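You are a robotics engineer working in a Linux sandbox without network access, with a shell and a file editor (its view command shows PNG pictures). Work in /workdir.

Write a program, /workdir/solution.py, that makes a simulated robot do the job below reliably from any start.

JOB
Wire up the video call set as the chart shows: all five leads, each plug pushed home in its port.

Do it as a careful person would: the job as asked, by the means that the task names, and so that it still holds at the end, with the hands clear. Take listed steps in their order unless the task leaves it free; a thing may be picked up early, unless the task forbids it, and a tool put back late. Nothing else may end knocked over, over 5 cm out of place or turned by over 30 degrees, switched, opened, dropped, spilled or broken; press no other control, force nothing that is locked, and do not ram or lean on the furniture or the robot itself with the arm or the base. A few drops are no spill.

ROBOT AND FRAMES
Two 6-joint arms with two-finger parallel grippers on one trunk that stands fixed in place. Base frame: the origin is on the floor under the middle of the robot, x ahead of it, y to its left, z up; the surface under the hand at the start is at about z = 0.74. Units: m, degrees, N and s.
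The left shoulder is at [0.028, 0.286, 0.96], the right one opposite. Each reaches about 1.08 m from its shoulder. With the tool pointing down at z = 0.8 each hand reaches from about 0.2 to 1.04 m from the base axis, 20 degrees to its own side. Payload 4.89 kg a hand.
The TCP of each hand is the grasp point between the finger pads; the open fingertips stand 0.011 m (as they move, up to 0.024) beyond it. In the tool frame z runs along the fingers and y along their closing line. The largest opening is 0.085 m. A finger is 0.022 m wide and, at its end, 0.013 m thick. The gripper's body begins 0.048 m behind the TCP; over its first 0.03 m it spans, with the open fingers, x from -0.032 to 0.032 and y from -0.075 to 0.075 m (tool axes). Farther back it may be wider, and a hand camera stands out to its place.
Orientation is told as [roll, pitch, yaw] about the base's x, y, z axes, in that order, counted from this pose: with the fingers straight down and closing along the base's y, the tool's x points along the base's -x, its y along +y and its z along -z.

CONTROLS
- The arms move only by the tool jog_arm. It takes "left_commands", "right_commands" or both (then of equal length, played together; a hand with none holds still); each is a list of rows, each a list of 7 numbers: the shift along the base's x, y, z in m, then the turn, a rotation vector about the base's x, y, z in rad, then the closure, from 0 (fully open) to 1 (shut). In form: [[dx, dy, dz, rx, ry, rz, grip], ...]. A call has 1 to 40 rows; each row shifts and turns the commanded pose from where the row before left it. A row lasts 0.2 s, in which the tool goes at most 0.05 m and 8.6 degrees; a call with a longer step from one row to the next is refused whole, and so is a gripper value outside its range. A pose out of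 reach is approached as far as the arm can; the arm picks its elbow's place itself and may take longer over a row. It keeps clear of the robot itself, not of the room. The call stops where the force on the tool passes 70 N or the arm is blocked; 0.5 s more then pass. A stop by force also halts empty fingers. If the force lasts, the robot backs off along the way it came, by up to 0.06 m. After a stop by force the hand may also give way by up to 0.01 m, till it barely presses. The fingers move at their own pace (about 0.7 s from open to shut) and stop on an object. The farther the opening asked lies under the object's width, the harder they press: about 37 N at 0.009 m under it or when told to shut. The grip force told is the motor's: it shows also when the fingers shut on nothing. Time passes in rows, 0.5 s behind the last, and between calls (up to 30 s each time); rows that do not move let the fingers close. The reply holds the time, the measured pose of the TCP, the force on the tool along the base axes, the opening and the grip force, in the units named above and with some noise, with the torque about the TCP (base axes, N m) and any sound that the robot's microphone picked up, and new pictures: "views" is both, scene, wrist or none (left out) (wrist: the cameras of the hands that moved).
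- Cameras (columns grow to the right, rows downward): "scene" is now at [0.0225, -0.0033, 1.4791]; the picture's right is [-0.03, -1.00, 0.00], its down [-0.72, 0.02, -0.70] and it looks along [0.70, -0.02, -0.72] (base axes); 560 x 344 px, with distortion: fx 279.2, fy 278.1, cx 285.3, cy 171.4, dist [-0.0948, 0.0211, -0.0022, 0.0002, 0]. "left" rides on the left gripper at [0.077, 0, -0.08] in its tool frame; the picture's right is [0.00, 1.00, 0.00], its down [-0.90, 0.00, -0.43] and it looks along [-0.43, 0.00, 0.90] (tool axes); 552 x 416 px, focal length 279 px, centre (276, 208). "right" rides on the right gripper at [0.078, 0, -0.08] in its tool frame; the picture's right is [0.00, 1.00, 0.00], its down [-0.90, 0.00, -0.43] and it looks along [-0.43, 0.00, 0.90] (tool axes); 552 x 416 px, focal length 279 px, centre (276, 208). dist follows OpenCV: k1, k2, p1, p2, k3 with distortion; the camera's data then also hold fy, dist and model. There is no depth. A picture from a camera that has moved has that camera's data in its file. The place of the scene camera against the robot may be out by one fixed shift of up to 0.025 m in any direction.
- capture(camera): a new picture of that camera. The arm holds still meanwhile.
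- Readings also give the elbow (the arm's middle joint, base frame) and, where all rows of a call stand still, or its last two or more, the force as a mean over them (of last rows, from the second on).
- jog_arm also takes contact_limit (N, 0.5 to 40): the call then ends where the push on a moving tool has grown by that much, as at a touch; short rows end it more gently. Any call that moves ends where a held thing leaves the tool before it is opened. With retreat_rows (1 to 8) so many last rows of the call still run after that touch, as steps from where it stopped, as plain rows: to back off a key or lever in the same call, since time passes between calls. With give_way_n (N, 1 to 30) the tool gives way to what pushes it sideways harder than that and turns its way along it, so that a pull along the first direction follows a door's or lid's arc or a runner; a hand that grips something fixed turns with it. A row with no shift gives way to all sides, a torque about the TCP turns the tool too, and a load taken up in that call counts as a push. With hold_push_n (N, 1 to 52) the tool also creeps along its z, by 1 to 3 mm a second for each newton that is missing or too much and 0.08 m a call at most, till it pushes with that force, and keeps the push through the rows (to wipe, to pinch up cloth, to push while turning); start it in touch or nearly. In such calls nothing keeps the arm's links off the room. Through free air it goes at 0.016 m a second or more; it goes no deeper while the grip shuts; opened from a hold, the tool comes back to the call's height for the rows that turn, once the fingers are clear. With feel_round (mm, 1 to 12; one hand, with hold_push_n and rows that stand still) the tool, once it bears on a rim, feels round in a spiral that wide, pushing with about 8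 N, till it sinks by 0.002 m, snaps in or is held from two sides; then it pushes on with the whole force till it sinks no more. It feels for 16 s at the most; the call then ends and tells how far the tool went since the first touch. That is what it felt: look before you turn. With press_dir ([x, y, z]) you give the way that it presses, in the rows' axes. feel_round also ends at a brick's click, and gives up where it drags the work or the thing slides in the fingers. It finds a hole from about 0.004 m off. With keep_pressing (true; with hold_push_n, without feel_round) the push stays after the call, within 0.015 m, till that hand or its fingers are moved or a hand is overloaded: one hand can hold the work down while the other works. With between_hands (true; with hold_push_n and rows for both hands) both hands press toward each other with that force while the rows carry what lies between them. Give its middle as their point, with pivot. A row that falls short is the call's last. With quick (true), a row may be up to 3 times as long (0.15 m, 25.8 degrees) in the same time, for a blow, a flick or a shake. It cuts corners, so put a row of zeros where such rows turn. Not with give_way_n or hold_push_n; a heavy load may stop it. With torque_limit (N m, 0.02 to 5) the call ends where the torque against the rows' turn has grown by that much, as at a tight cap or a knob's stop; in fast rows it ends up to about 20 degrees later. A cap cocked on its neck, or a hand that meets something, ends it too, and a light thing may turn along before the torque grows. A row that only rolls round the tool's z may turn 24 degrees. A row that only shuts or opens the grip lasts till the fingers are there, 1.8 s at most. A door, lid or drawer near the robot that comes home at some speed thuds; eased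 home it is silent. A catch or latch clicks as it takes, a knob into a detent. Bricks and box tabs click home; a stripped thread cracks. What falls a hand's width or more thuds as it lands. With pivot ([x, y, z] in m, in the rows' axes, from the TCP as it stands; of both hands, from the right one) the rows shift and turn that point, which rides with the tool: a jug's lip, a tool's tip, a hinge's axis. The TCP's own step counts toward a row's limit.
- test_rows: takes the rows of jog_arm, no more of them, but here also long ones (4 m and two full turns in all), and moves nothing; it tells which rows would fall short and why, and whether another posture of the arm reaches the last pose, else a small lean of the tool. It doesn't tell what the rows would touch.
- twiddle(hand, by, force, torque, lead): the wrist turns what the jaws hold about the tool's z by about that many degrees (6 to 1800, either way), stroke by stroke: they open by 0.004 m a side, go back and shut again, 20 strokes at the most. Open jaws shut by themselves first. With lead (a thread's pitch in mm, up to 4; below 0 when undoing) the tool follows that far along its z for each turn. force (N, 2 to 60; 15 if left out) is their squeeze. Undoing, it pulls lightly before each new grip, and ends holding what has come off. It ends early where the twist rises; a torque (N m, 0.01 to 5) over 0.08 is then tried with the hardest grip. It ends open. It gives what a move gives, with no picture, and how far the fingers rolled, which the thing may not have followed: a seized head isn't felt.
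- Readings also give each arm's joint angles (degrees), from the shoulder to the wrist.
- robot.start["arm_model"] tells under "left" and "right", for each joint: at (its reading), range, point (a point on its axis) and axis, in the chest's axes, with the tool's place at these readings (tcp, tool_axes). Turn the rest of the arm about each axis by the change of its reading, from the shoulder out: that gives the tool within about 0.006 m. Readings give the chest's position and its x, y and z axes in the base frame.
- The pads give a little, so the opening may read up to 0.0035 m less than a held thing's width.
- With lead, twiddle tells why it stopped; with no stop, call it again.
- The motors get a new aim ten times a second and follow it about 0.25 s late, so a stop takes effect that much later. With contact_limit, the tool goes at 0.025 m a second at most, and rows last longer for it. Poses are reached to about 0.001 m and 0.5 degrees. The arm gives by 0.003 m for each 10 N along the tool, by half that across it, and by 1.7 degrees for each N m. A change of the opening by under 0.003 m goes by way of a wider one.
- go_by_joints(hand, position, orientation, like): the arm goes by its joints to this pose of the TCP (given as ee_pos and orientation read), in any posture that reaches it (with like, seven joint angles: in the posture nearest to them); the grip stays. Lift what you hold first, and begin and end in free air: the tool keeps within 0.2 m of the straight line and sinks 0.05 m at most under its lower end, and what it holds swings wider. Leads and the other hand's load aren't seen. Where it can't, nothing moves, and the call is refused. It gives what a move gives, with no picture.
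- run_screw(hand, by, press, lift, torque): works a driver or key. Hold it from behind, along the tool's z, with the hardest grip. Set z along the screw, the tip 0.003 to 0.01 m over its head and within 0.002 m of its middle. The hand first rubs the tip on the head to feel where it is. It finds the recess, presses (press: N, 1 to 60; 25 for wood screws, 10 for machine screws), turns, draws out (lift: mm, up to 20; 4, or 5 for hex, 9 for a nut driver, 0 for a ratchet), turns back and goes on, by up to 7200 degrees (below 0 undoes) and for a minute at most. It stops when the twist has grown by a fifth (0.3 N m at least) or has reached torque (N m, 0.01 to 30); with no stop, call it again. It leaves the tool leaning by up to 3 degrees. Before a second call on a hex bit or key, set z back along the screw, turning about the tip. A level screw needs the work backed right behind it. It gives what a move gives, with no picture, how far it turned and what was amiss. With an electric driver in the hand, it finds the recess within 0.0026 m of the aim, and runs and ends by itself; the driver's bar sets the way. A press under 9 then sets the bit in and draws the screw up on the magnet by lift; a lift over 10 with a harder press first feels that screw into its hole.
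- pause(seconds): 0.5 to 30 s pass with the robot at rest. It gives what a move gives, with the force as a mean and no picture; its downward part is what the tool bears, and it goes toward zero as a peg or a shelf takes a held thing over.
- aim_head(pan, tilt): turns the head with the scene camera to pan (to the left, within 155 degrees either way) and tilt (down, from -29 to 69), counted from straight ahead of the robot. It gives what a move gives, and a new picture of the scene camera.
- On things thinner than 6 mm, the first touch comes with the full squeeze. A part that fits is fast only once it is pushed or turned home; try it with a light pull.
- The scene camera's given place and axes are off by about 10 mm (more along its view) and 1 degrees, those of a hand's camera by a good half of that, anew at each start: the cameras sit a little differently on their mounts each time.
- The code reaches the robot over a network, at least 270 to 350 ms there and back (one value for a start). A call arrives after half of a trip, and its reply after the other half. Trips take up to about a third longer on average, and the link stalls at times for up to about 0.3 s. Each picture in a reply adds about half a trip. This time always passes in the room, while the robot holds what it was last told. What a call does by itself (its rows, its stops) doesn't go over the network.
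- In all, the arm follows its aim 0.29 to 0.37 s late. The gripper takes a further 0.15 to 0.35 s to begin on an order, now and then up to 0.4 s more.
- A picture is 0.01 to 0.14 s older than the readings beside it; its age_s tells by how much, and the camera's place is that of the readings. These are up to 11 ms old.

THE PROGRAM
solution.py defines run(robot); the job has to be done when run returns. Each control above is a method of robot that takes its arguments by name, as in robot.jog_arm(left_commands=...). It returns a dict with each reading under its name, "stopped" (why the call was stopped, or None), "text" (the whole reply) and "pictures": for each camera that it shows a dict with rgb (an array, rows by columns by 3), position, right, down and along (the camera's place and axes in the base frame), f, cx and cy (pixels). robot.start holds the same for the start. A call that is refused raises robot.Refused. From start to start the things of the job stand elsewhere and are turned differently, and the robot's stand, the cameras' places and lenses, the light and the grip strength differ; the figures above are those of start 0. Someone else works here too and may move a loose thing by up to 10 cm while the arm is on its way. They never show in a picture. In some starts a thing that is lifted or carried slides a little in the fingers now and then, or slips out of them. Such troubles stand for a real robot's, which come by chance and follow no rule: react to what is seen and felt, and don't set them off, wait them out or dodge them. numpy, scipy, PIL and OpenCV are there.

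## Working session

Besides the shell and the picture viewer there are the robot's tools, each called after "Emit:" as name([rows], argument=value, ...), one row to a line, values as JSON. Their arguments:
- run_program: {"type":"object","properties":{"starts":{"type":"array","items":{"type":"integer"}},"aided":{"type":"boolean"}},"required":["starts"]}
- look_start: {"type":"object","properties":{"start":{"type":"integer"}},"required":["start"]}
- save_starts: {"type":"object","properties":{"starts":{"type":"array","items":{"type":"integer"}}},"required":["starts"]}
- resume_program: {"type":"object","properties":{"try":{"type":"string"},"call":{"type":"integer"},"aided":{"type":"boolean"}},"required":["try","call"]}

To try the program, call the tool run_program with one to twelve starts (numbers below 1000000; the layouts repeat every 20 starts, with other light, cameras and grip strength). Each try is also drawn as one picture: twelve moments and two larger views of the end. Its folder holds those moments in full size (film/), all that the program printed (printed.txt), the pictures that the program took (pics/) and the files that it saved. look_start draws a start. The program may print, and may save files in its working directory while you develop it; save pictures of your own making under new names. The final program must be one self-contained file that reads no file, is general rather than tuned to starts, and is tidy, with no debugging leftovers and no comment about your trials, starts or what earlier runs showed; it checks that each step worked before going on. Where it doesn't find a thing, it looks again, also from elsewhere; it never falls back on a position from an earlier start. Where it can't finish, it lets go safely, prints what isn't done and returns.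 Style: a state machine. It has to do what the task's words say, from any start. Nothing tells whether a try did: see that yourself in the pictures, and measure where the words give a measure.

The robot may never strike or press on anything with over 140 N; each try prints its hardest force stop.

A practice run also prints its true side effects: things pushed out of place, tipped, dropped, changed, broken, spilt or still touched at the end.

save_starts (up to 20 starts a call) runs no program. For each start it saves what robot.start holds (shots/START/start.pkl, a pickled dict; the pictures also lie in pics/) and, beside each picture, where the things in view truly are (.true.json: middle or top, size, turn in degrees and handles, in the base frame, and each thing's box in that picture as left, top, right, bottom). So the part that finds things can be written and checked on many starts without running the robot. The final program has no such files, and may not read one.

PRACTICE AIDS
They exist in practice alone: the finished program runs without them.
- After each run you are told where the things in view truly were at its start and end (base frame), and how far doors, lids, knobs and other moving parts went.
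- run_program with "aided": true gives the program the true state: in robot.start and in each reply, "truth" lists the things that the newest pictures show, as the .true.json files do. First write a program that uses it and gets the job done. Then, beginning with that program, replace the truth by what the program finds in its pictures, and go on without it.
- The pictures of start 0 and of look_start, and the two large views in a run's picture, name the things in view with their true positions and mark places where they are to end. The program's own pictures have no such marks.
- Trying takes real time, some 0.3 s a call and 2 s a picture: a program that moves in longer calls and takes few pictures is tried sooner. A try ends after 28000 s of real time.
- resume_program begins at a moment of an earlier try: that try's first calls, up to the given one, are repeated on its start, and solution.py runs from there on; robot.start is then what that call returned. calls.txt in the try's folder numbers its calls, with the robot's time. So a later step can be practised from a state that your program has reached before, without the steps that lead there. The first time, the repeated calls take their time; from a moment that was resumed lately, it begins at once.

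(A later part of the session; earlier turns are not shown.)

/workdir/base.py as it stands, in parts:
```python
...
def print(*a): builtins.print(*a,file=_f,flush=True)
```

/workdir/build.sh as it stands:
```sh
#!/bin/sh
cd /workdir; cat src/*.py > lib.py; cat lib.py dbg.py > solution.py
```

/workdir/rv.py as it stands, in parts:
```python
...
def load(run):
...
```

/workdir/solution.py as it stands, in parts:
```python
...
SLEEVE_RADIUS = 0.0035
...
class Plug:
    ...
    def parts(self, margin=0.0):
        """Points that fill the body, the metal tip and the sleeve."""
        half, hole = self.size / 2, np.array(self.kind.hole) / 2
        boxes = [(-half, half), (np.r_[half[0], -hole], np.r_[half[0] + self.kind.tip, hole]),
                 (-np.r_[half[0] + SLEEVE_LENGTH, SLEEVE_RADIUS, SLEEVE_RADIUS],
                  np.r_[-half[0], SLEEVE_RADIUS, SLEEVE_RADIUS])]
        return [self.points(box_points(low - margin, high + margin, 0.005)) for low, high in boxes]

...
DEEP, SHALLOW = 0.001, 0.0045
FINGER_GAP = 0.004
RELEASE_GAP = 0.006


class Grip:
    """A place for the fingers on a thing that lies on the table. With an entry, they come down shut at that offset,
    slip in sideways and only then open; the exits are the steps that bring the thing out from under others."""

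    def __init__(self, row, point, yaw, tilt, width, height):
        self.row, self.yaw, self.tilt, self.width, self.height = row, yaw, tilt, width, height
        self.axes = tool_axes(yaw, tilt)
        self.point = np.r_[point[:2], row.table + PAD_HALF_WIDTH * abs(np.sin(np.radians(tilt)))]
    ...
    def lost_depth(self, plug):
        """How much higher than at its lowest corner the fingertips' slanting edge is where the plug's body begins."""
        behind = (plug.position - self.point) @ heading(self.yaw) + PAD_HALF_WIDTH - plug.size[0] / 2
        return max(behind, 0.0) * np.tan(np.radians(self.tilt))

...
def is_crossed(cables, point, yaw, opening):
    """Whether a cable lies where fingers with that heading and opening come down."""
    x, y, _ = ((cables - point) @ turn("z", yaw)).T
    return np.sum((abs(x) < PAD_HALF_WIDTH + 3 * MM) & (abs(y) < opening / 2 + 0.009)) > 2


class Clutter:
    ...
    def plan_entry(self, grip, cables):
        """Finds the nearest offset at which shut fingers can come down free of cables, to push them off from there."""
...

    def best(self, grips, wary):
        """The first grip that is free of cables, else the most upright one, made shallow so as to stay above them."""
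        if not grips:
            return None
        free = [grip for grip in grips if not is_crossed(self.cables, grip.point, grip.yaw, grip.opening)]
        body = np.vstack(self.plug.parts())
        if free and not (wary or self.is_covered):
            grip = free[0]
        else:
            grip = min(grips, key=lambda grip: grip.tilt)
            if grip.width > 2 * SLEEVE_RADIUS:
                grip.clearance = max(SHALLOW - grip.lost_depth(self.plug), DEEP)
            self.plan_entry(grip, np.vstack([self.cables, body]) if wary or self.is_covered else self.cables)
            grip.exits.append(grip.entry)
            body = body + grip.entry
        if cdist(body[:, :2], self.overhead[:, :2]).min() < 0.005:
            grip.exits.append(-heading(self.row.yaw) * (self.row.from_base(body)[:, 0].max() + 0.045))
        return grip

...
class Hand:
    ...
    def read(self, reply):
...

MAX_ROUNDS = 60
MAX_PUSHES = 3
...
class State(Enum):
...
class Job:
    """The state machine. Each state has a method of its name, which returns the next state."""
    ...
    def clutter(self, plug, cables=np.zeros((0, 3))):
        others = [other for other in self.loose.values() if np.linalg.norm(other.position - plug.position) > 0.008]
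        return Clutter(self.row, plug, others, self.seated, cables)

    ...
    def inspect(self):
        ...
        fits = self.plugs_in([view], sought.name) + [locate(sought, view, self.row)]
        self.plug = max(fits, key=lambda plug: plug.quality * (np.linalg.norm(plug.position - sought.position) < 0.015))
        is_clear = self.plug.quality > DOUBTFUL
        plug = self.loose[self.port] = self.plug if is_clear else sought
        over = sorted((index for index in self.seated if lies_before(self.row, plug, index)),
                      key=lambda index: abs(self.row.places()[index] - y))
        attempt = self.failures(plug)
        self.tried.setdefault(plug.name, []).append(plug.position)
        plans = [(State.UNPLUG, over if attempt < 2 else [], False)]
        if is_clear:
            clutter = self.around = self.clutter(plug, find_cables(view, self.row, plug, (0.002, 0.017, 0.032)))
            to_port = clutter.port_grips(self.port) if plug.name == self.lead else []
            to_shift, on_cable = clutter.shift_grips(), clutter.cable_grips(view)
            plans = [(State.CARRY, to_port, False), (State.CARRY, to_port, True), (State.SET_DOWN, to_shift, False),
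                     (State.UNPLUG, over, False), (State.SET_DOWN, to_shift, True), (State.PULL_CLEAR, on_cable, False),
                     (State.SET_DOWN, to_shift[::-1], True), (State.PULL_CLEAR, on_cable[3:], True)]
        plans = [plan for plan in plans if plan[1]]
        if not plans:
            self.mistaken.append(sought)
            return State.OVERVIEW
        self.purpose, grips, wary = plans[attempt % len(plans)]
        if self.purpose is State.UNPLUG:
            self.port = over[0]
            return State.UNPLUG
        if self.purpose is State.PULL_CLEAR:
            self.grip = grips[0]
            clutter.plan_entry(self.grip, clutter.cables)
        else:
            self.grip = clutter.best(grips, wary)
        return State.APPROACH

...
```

```bash
cd /workdir && python3 - <<'EOF'
import pickle, numpy as np, cv2
np.set_printoptions(precision=4, suppress=True, linewidth=200)
f = open('runs/026_start173/log.pkl','rb'); L=[]
try:
    while True: L.append(pickle.load(f))
except EOFError: pass
for n in range(141, 158):
    name, kw, rep = L[n]
    if name=='jog_arm':
        rows=np.array(kw['right_commands'])
        print(n, len(rows), rows[:,:3].sum(0), rows[-1,6], {k:v for k,v in kw.items() if 'commands' not in k}, rep['right_ee_pos'], rep['right_contact_force'], rep['right_ft_torque'], rep['right_gripper_width'])
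print(L[149][2]['text'][:900])
ims=[]
for n in range(138,190):
    name, kw, rep = L[n]
    if name=='capture' and kw['camera']=='right':
        im=cv2.imdecode(rep['pictures']['right']['rgb'],1)[:,:,::-1].copy(); im=np.clip(im*1.3,0,255).astype(np.uint8)
        cv2.putText(im,str(n),(5,20),0,0.7,(255,255,255),2); ims.append(im)
ims=ims[:4]
cv2.imwrite('all.png', cv2.resize(np.vstack([np.hstack(ims[:2]),np.hstack(ims[2:4])]),None,fx=1.3,fy=1.3))
EOF
```

```text
141 10 [-0.0677  0.017  -0.0097] 0.9764705882352941 {} [0.6978, -0.1675, 0.842] [-0.8, 1.1, -0.6] [-0.03, 0.01, 0.01] 0.0027
142 14 [-0.0001  0.0003 -0.0636] 0.9764705882352941 {'contact_limit': 4.5} [0.6976, -0.1686, 0.7759] [-0.2, 0.0, 0.7] [-0.01, -0.04, -0.01] 0.0027
143 7 [ 0.008  -0.0194  0.0002] 0.9764705882352941 {'contact_limit': 5} [0.705, -0.1877, 0.7773] [0.9, 0.2, 0.5] [0.01, -0.03, -0.04] 0.0027
144 4 [0. 0. 0.] 0.7058823529411764 {} [0.7049, -0.1876, 0.7773] [0.4, -0.4, 0.1] [0.01, 0.01, 0.0] 0.0253
146 2 [0.     0.     0.0015] 0.7058823529411764 {} [0.7047, -0.1875, 0.7777] [-0.7, 0.8, -0.6] [-0.03, 0.02, 0.0] 0.0253
147 4 [ 0.0057 -0.0061 -0.    ] 0.7058823529411764 {'contact_limit': 5} [0.7105, -0.193, 0.7782] [-0.3, 0.4, -0.3] [-0.01, 0.04, -0.03] 0.0253
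148 4 [ 0.0001 -0.0001 -0.0089] 0.7058823529411764 {'contact_limit': 4.5} [0.7109, -0.1933, 0.77] [0.3, 1.1, 1.0] [0.02, 0.01, 0.02] 0.0253
149 5 [0. 0. 0.] 1.0 {} [0.7107, -0.1931, 0.7709] [-2.3, 0.5, 3.5] [-0.05, 0.05, -0.03] 0.0173
150 3 [0.    0.    0.007] 1.0 {} [0.7118, -0.1944, 0.7761] [-0.5, -0.4, -0.1] [-0.05, 0.01, 0.0] 0.0173
151 6 [-0.008  0.02   0.   ] 1.0 {'contact_limit': 4} [0.705, -0.1737, 0.7778] [0.7, -0.7, -0.4] [0.05, 0.01, 0.02] 0.0173
152 6 [0.     0.     0.0492] 1.0 {'contact_limit': 4} [0.7025, -0.1734, 0.8264] [1.6, -0.3, -1.8] [0.02, 0.02, 0.0] 0.0173
153 10 [0.0585 0.066  0.0001] 1.0 {'contact_limit': 4} [0.7635, -0.1083, 0.8264] [-1.5, -1.1, -1.8] [-0.01, 0.05, -0.02] 0.0173
154 5 [ 0.017  0.    -0.03 ] 1.0 {'contact_limit': 4} [0.7781, -0.1073, 0.7958] [-0.2, -0.9, -0.7] [-0.05, 0.01, -0.02] 0.0173
155 13 [0.0251 0.     0.0002] 1.0 {'contact_limit': 18.0} [0.7879, -0.1081, 0.7954] [0.2, 0.2, -0.7] [-0.11, 0.04, -0.01] 0.0173
156 2 [-0.002 -0.     0.   ] 1.0 {} [0.7864, -0.1091, 0.7961] [5.0, 0.0, -1.3] [-0.1, -0.09, 0.03] 0.0173
157 3 [0. 0. 0.] 1.0 {'feel_round': 5, 'hold_push_n': 18.0, 'press_dir': [0.9999963145896125, 0.0027149230546397235, 0.0]} [0.8002, -0.114, 0.7972] [-1.7, -1.2, 0.4] [-0.02, 0.06, -0.02] 0.0034
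t: 352.5
left_ee_pos: [0.6523, 0.3287, 0.9785]
left_orientation: [0.0, -0.2, 0.1]
left_contact_force: [-0.9, 0.2, -0.1]
left_mean force: [0.1, -0.09, 0.07]
left_ft_torque: [-0.02, 0.02, 0.03]
left_gripper_width: 0.085
left_finger_force: 0.1
left_joint angles: [-4.3, 16.5, 0.0, 95.7, 112.2, 90.0, -4.1]
left_elbow: [0.1852, 0.4219, 1.3671]
right_ee_pos: [0.7107, -0.1931, 0.7709]
right_orientation: [0.0, -7.9, 37.8]
right_contact_force: [-2.3, 0.5, 3.5]
right_mean force: [-0.66, -0.17, 2.47]
right_ft_torque: [-0.05, 0.05, -0.03]
right_gripper_width: 0.0173
right_finger_force: 30.7
right_joint angles: [6.5, 40.3, 0.0, 96.1, 143.2, 85.9, -31.1]
right_elbow: [0.333, -0.3808, 1.2856]
right joints allow a turn about the tool's z of: [200.0, -140.0]
chest position: [-0.001, -0.0001, 0.9599]
chest axes: [[1.0, 0.0, 0.0001], [0.0, 1.0, 0.0], [-0.0001, 0.0, 1.0]]
head pan, tilt: [-4.0, 47.3]
stops s
```

View /workdir/all.png

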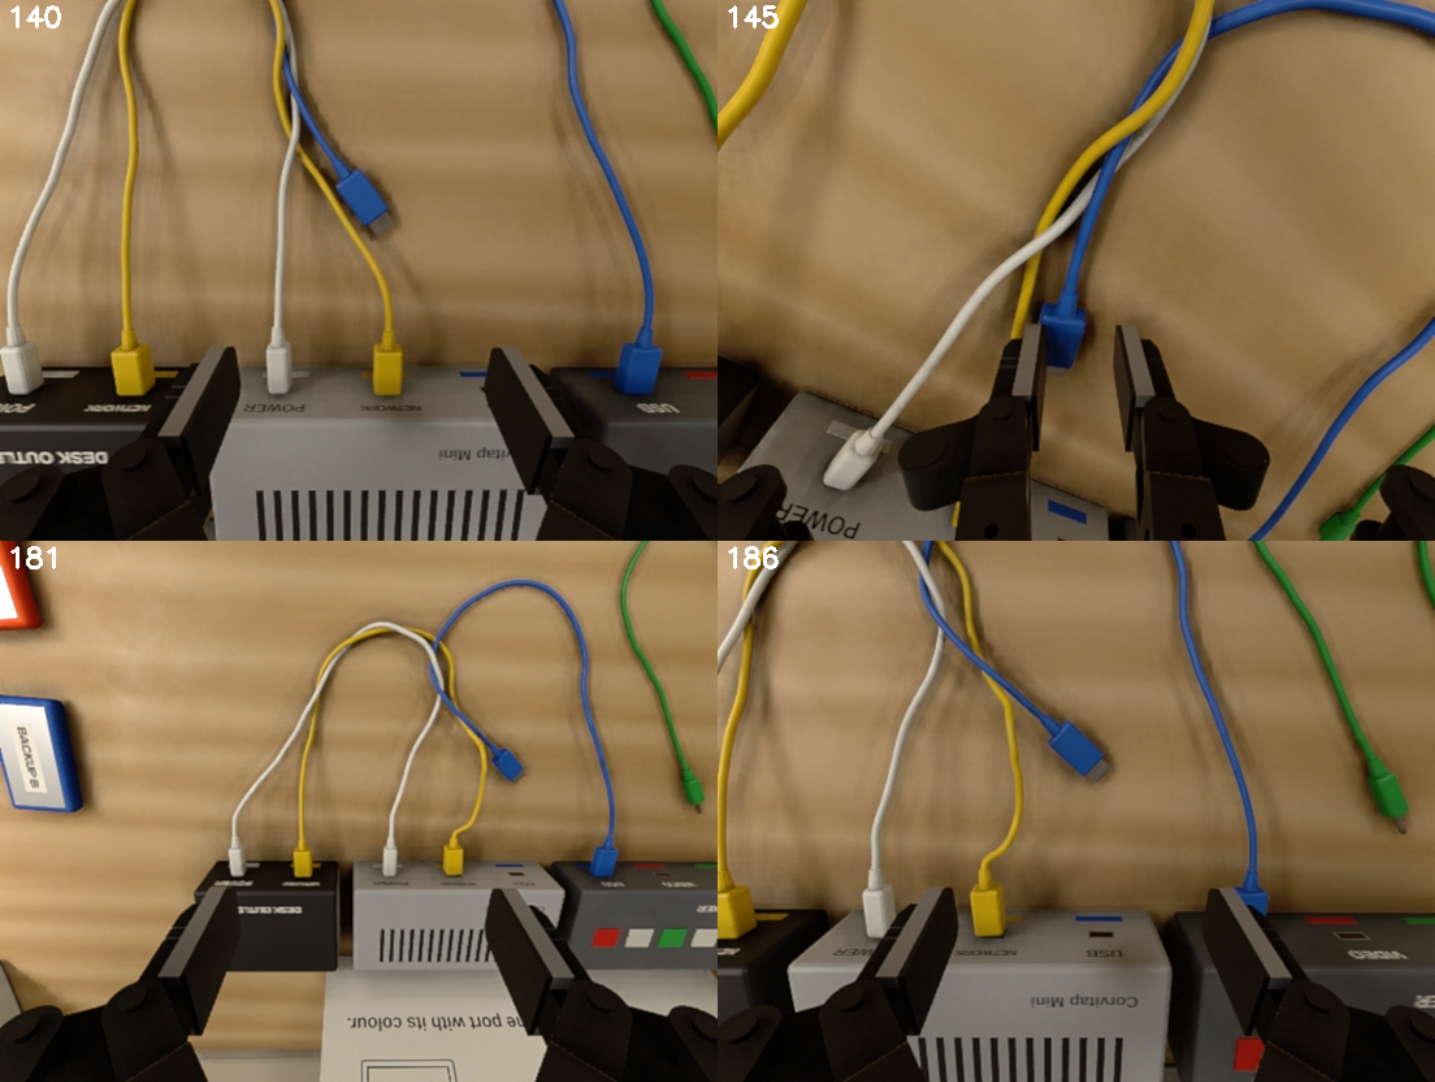

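```bash
cd /workdir && ls runs/*/dbg.txt | wc -l; grep -c "^grasp" runs/*/dbg.txt | awk -F: '{s+=$2} END {print s}'; grep -A1 "passed its limit\|blocked" runs/*/dbg.txt | cut -c1-190 | head -50; python3 - <<'EOF'
import pickle
f = open('/workdir/runs/026_start173/log.pkl','rb'); L=[]
try:
    while True: L.append(pickle.load(f))
except EOFError: pass
print(L[149][2]['stopped']); print(L[149][2]['text'][890:])
EOF
```

```text
107
1077
runs/013_start6/dbg.txt:  #120 shut F [-0.4  0.7  2.4] w11.2 g32 stops so far: 1, the hardest at 70 N stopped in row 1 (left hand): the force on the tool passed its limit at 70 N (the readin
runs/013_start6/dbg.txt-   held shut [ 2.8  -0.22  0.11] [-0.04 -2.29  0.39] 0.91
--
runs/016_start6/dbg.txt:     #27 [-54.1 307.9 125.8] F [-0.1 -0.4 -0.9] w85.3 stops so far: 1, the hardest at 70 N stopped in row 7 (left hand): the force on the tool passed its limit at 70 
runs/016_start6/dbg.txt-inspect #27-28 -> APPROACH port 1 l r[-92 326] y-21 q0.69 try 1 CARRY tilt 15 yaw -21 shift -2 clr 1.0 
--
runs/016_start6/dbg.txt:     #44 [-54.8 305.4 122.7] F [-5.5 -2.6 4.9] w85.1 stops so far: 2, the hardest at 70 N stopped in row 7 (left hand): the force on the tool passed its limit at 70 N
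runs/016_start6/dbg.txt-     #46 [-162.3 319.6 110.8] F [0. 0.9 0.8] w85.1 stops so far: 2, the hardest at 70 N
--
runs/016_start6/dbg.txt:     #264 [-59.7 307.7 110. ] F [-0.4 -0.4 0.6] w85.3 stops so far: 3, the hardest at 70 N stopped in row 6 (left hand): the force on the tool passed its limit at 70 
runs/016_start6/dbg.txt-     #266 [-161.9 318.2 110. ] F [0.2 -0.2 0. ] w85.3 stops so far: 3, the hardest at 70 N
--
runs/016_start7/dbg.txt:     #154 [-54.7 320.2 122.9] F [0.1 -0.5 0.7] w85.3 stops so far: 1, the hardest at 70 N stopped in row 7 (left hand): the force on the tool passed its limit at 70 N
runs/016_start7/dbg.txt-inspect #154-155 -> APPROACH port 1 l r[-47 335] y30 q1.00 try 1 CARRY tilt 15 yaw 30 shift -2 clr 1.0 
--
runs/026_start173/dbg.txt:     #149 [-104.6 -125.1 31.4] F [-2.3 0.5 3.5] w17.3 stopped in row 1 (right hand): the force on the tool passed its limit at 70 N (the reading
runs/026_start173/dbg.txt-grasp #148-151 -> CARRY w17.3 g31 
stopped in row 1 (right hand): the force on the tool passed its limit at 70 N (the readings are from after the stop); the commanded pose is now the measured one
3]
stops so far: 1, the hardest at 70 N
stopped in row 1 (right hand): the force on the tool passed its limit at 70 N (the readings are from after the stop); the commanded pose is now the measured one
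```

```bash
cd /workdir && cat ed.py | head -20; mkdir -p old/src_final1 && cp src/*.py old/src_final1/ && ls src && python3 - <<'EOF'
import glob
def rep(old, new):
    hits = [p for p in glob.glob('/workdir/src/*.py') if old in open(p).read()]
    assert len(hits) == 1 and open(hits[0]).read().count(old) == 1, (old, hits)
    t = open(hits[0]).read(); open(hits[0], 'w').write(t.replace(old, new))
rep('''RELEASE_GAP = 0.006

''', '''RELEASE_GAP = 0.006


class Manner(Enum):
    """How the fingers deal with cables in their way."""
    PLAIN = auto()     # push aside those that are seen to cross their place
    WARY = auto()      # come down beside the plug in any case, and slip in under whatever hangs over it
    STRAIGHT = auto()  # come straight down, for a plug that would move along with a cable that is pushed

''')
rep('''    def best(self, grips, wary):
        """The first grip that is free of cables, else the most upright one, made shallow so as to stay above them."""
        if not grips:
            return None
        free = [grip for grip in grips if not is_crossed(self.cables, grip.point, grip.yaw, grip.opening)]
        body = np.vstack(self.plug.parts())
        if free and not (wary or self.is_covered):
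            grip = free[0]
        else:
            grip = min(grips, key=lambda grip: grip.tilt)
            if grip.width > 2 * SLEEVE_RADIUS:
                grip.clearance = max(SHALLOW - grip.lost_depth(self.plug), DEEP)
            self.plan_entry(grip, np.vstack([self.cables, body]) if wary or self.is_covered else self.cables)
            grip.exits.append(grip.entry)
            body = body + grip.entry
''', '''    def best(self, grips, manner):
        """The first grip that is free of cables, else the most upright one, made shallow so as to stay above them."""
        free = [grip for grip in grips if not is_crossed(self.cables, grip.point, grip.yaw, grip.opening)]
        body = np.vstack(self.plug.parts())
        from_beside = manner is Manner.WARY or self.is_covered
        if free and not from_beside:
            grip = free[0]
        else:
            grip = min(grips, key=lambda grip: grip.tilt)
            if grip.width > 2 * SLEEVE_RADIUS:
                grip.clearance = max(SHALLOW - grip.lost_depth(self.plug), DEEP)
            if manner is not Manner.STRAIGHT:
                self.plan_entry(grip, np.vstack([self.cables, body]) if from_beside else self.cables)
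                grip.exits.append(grip.entry)
                body = body + grip.entry
''')
rep('''        plans = [(State.UNPLUG, over if attempt < 2 else [], False)]
''', '''        plain, wary, straight = Manner
        plans = [(State.UNPLUG, over if attempt < 2 else [], plain)]
''')
rep('''            plans = [(State.CARRY, to_port, False), (State.CARRY, to_port, True), (State.SET_DOWN, to_shift, False),
                     (State.UNPLUG, over, False), (State.SET_DOWN, to_shift, True), (State.PULL_CLEAR, on_cable, False),
                     (State.SET_DOWN, to_shift[::-1], True), (State.PULL_CLEAR, on_cable[3:], True)]
''', '''            plans = [(State.CARRY, to_port, plain), (State.CARRY, to_port, wary), (State.CARRY, to_port, straight),
                     (State.SET_DOWN, to_shift, plain), (State.UNPLUG, over, plain), (State.SET_DOWN, to_shift, wary),
                     (State.PULL_CLEAR, on_cable, plain), (State.SET_DOWN, to_shift, straight),
                     (State.SET_DOWN, to_shift[::-1], wary), (State.PULL_CLEAR, on_cable[3:], wary)]
''')
rep("self.purpose, grips, wary = plans[attempt % len(plans)]", "self.purpose, grips, manner = plans[attempt % len(plans)]")
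rep("self.grip = clutter.best(grips, wary)", "self.grip = clutter.best(grips, manner)")
rep("MAX_ROUNDS = 60", "MAX_ROUNDS = 80")
EOF
./build.sh && cat >> solution.py <<'EOF'
_init = Job.__init__
def _init2(J, robot):
    _init(J, robot); J.seated = {4, 6, 7, 8, 9}; J.snapped = set(J.seated)
Job.__init__ = _init2
EOF
python3 -c "import ast;ast.parse(open('/workdir/solution.py').read())"
```

```text
class F:
    def __init__(s,name): s.p='/workdir/src/'+name; s.t=open(s.p).read()
    def rep(s,a,b):
        assert s.t.count(a)==1,(s.t.count(a),a); s.t=s.t.replace(a,b); return s
    def between(s,a,b,new):
        assert s.t.count(a)==1,(s.t.count(a),a); i=s.t.index(a); j=s.t.index(b,i+len(a)) if b else len(s.t); s.t=s.t[:i]+new+s.t[j:]; return s
    def save(s): open(s.p,'w').write(s.t)
a_head.py
b_view.py
c_row.py
d_plug.py
e_plan.py
f_hand.py
g_job.py
```

Emit:
resume_program(try="025_start113", call=169)

```text
start 113: the program ran to its end; ended at 2397 s after 938 calls; force stops 1, the hardest at 70 N; side effects: none; picture: runs/027_start113/film.png
truly, at the start (base frame, m): green lead middle [0.612, 0.016, 0.742]; green plug middle [0.709, 0.109, 0.745], turned -59.0 degrees; green plug middle [0.74, 0.058, 0.745], turned -59.0 degrees; red lead middle [0.636, 0.214, 0.742]; red plug middle [0.769, 0.216, 0.745], turned -102.0 degrees; red plug middle [0.756, 0.158, 0.745], turned -102.0 degrees; blue lead middle [0.558, -0.109, 0.743]; blue plug middle [0.652, -0.014, 0.745], turned -57.0 degrees; blue plug middle [0.68, -0.061, 0.746], turned -56.0 degrees; yellow lead middle [0.661, -0.299, 0.742]; yellow plug middle [0.789, -0.34, 0.746], turned -120.0 degrees; yellow plug middle [0.759, -0.392, 0.746], turned -120.0 degrees;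 white lead middle [0.654, -0.122, 0.743]; white plug middle [0.773, -0.067, 0.746], turned -76.0 degrees; white plug middle [0.787, -0.125, 0.746], turned -78.0 degrees; power supply middle [0.62, 0.4, 0.781], turned 0.0 degrees
truly, at the end (base frame, m): green lead middle [0.678, 0.164, 0.754]; green plug middle [0.803, 0.258, 0.77], turned -89.0 degrees; green plug middle [0.803, 0.092, 0.77], turned -90.0 degrees; red lead middle [0.681, 0.135, 0.754]; red plug middle [0.799, 0.176, 0.77], turned -90.0 degrees; red plug middle [0.799, 0.032, 0.769], turned -90.0 degrees; blue lead middle [0.686, -0.1, 0.753]; blue plug middle [0.8, -0.028, 0.77], turned -90.0 degrees; blue plug middle [0.8, -0.108, 0.77], turned -90.0 degrees; yellow lead middle [0.749, -0.18, 0.761]; yellow plug middle [0.803, -0.168, 0.77], turned -90.0 degrees; yellow plug middle [0.803, -0.308, 0.77], turned -90.0 degrees; white lead middle [0.708, -0.238, 0.754]; white plug middle [0.801, -0.228, 0.77], turned -90.0 degrees; white plug middle [0.801, -0.368, 0.77], turned -91.0 degrees; power supply middle [0.62, 0.4, 0.781], turned 0.0 degrees
All five leads are plugged in.
```

```bash
cd /workdir && cp old/lib_final1.py solution.py; python3 sum.py 027_start113 | cut -c1-260 | head -100
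```

```text
== 027_start113 [813.4 -68.9 739.9 -0.1] (cpu 11.9)
  #27 p5 b[-110 -107] y16 q0.88 try 1 CARRY tilt 8 yaw 16 shift -2 clr 4.5 entry [8. -20.] 
      approach #30-35
  #40 p5 b[-183 -120] y30 q-0.25 try 0 
      overview #43-55 seated 46789
  ok: 3
      overview #70-80 seated 346789
  ok: 1
      overview #95-105 seated 1346789
  ok: 0
      overview #120-132 seated 01346789
  ok: 2se
      overview #151-194 seated 012346789 | 1 gaps 5:None
  #199 p5 b[-116 -91] y22 q-0.01 try 3 
      overview #202-242 seated 012346789 | 1 gaps 5:None
  #247 p5 b[-114 -78] y30 q0.48 try 3 CARRY tilt 8 yaw 30 shift -2 clr 4.5 
      grasp #253-254>CARRY w17.1 g35 | carry #255-257>INSERT w17.4 g35 | #258 [-24 -38 56] F [2.4 0.6 2.9] w16.6 r 11 LIM | #260 [-18 -39 60] F [-2.4 -0.3 -0.2] w16.6 the right tool went since the first touch: [0.0055, 0.0, 0.0036] r 3 it sank  | insert #258-2
  #285 p5 b[-116 -34] y33 q1.01 try 1 CARRY tilt 8 yaw 33 shift -2 clr 4.5 entry [-16. 16.] 
      approach #288-293
  #298 p5 b[-95 -62] y3 q0.92 try 1 CARRY tilt 8 yaw 3 shift -2 clr 4.5 entry [12. -20.] 
      approach #301-306
  #311 p5 b[-104 -27] y26 q0.75 try 2 CARRY tilt 8 yaw 26 shift -2 clr 4.5 entry [-8. 20.] 
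      approach #314-319
  #324 p5 b[-93 -61] y3 q0.97 try 2 CARRY tilt 8 yaw 3 shift -2 clr 4.5 entry [12. -20.] 
      approach #327-332
  #337 p5 b[-102 -30] y28 q0.72 try 3 CARRY tilt 8 yaw 27 shift -2 clr 4.5 
      grasp #345-346>CARRY w17.1 g35 | carry #347-349>INSERT w17.1 g35 | #350 [-24 -38 58] F [-2.9 -0.4 3.8] w16.8 r 12 LIM | #357 [-18 -38 61] F [-3. -0.6 1.5] w17.3 the right tool went since the first touch: [0.0063, 0.0006, 0.0041] r 3 it sank | insert #350
  #380 p5 b[-109 -16] y38 q1.01 try 3 CARRY tilt 8 yaw 38 shift -2 clr 4.5 
      grasp #388-389>CARRY w16.6 g35 | carry #390-392>INSERT w16.6 g35 | #393 [-33 -40 57] F [-3. 0.8 1.4] w16.6 r 7 LIM | #395 [-25 -39 62] F [-3.1 -0.9 0.3] w17.4 the right tool went since the first touch: [0.0067, 0.0006, 0.0063] r 3 it san | insert #393-39
  #407 p5 b[-96 -58] y-21 q0.76 try 3 CARRY tilt 8 yaw -21 shift -2 clr 4.5 
      grasp #413-414>SET_DOWN w9.4 g34 | set_down #415-420 | #421 [-98. -191 236] F [0.2 0.6 -0.3] w84.7 heard: thud
  #425 p5 b[-113 -75] y-27 q0.86 try 4 SET_DOWN tilt 0 yaw -27 shift 0  
      grasp #431-435 w31.6 g0
  #440 p5 b[-109 -77] y-24 q0.75 try 5 SET_DOWN tilt 0 yaw -24 shift 0 clr 4.5 entry [8. 20.] 
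      approach #443-448
  #453 p5 b[-114 -93] y-34 q0.79 try 6 SET_DOWN tilt 0 yaw -34 shift 0  
      grasp #459-463 w31.5 g0
  #468 p5 b[-112 -92] y-36 q0.75 try 8 CARRY tilt 15 yaw -36 shift -2  
      grasp #474-478 w30.8 g0
  #483 p5 b[-111 -90] y-36 q0.79 try 9 CARRY tilt 8 yaw -36 shift -2 clr 4.5 entry [8. 20.] 
      grasp #493-496>CARRY w16.9 g35 | carry #497-499>INSERT w16.9 g35 | #500 [-30 -39 57. ] F [-1.5 0. -0.8] w16.9 r 9 LIM | #502 [-24 -38 61] F [-1.7 0.4 -0.7] w16.9 the right tool went since the first touch: [0.0061, 0.001, 0.0045] r 3 it sank | insert #500
  #514 p5 b[-102 -87] y-20 q0.83 try 9 CARRY tilt 8 yaw -20 shift -2 clr 4.5 entry [-8. -20.] 
      approach #517-522
  #527 p5 b[-92 -60] y-21 q0.97 try 4 SET_DOWN tilt 0 yaw -21 shift 0 clr 4.5 entry [-8. -20.] 
      approach #530-535
  #540 p5 b[-93 -33] y10 q0.10 try 3 
      overview #543-575 seated 012346789
  #576 p5 b[-100 -20] y-20 q-0.11 try 5 
      overview #579-625 seated 012346789 | 1 gaps 5:None
  #630 p5 b[-90 -32] y14 q0.05 try 5 
      overview #633-676 seated 012346789 | overview #677-687 seated 012346789 | 2 gaps 5:None 6:2.6
  #688 p5 b[-100 -27] y-4 q0.71 try 8 SET_DOWN tilt 0 yaw -5 shift -28  entry [0. 16.] 
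      approach #690-695
  #700 p5 b[-100 -48] y-3 q0.90 try 8 SET_DOWN tilt 0 yaw -4 shift -28  entry [-12. 16.] 
      approach #703-708
  #713 p5 b[-97 -76] y-29 q0.97 try 11 CARRY tilt 8 yaw -30 shift -2 clr 4.5 entry [-8. -20.] 
      approach #716-721
  #726 p5 b[-97 -42] y-2 q0.94 try 9 PULL_CLEAR tilt 0 yaw -90 shift -46 clr 0.0 entry [-20. 12.] 
      #733 [-143 -72 26] F [-0.7 0.6 2. ] w12.5 r 5 LIM | grasp #733-738 w12.1 g0
  #743 p5 b[-85 -51] y-19 q0.73 try 7 SET_DOWN tilt 0 yaw -19 shift -0 clr 4.5 
      grasp #749-753 w32.1 g0
  #758 p5 b[-84 -48] y-19 q0.99 try 8 SET_DOWN tilt 0 yaw -19 shift -28  entry [-16. 20.] 
      approach #761-766
  #771 p5 b[-88 -69] y-34 q0.94 try 6 PULL_CLEAR tilt 0 yaw 42 shift -44 clr 0.0 entry [-12. 12.] 
      grasp #778-782 w11.7 g0
  #787 p5 b[-89 -80] y-42 q1.00 try 4 SET_DOWN tilt 0 yaw -42 shift 0  
      grasp #793-794>SET_DOWN w18.0 g35 | #796 [-118 -63 83] F [-0.1 -0.7 -0.5] w17.8 r 5 LIM | set_down #795-800
  #805 p5 b[-105 -56] y-14 q0.83 try 1 CARRY tilt 15 yaw -14 shift -2  
      grasp #811-815 w31.8 g0 | overview #816-826 seated 012346789 | 1 gaps 6:3.6
  #827 p5 b[-101 -51] y-10 q0.99 try 2 CARRY tilt 8 yaw -10 shift -2 clr 4.5 entry [-8. -20.] 
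      approach #829-834
  #839 p5 b[-95 -23] y-2 q0.55 try 1 CARRY tilt 8 yaw -2 shift -2 clr 4.5 entry [0. -24.] 
      approach #842-847
  ok: 5s
      overview #868-878 seated 0123456789 | final_check #879-898>RESEAT | reseat #899-901>INSERT | #902 [-23 -98 45] F [-1.2 -0.6 1.3] w15.2 r 8 LIM | insert #902-907>RELEASE at [-1.2 1.1 0.3] | final_check #915-936>FINISH | 18 gaps 6:6.6 3:1.2 6:6.9 3:1.1
```

```bash
cd /workdir && cp lib.py old/lib_straight.py && cp old/src_final1/*.py src/ && sed -i 's/^MAX_ROUNDS = 60/MAX_ROUNDS = 80/' src/g_job.py && cat src/*.py > lib.py && cp lib.py solution.py && cp lib.py old/lib_final2.py && diff old/lib_final1.py solution.py; grep -n "open(\|pickle\|truth\|imread\|np.load" solution.py; python3 -c "import solution"; grep -A1 "passed its limit" runs/027_start113/dbg.txt | cut -c1-160
```

```text
899c899
< MAX_ROUNDS = 60
---
> MAX_ROUNDS = 80
```

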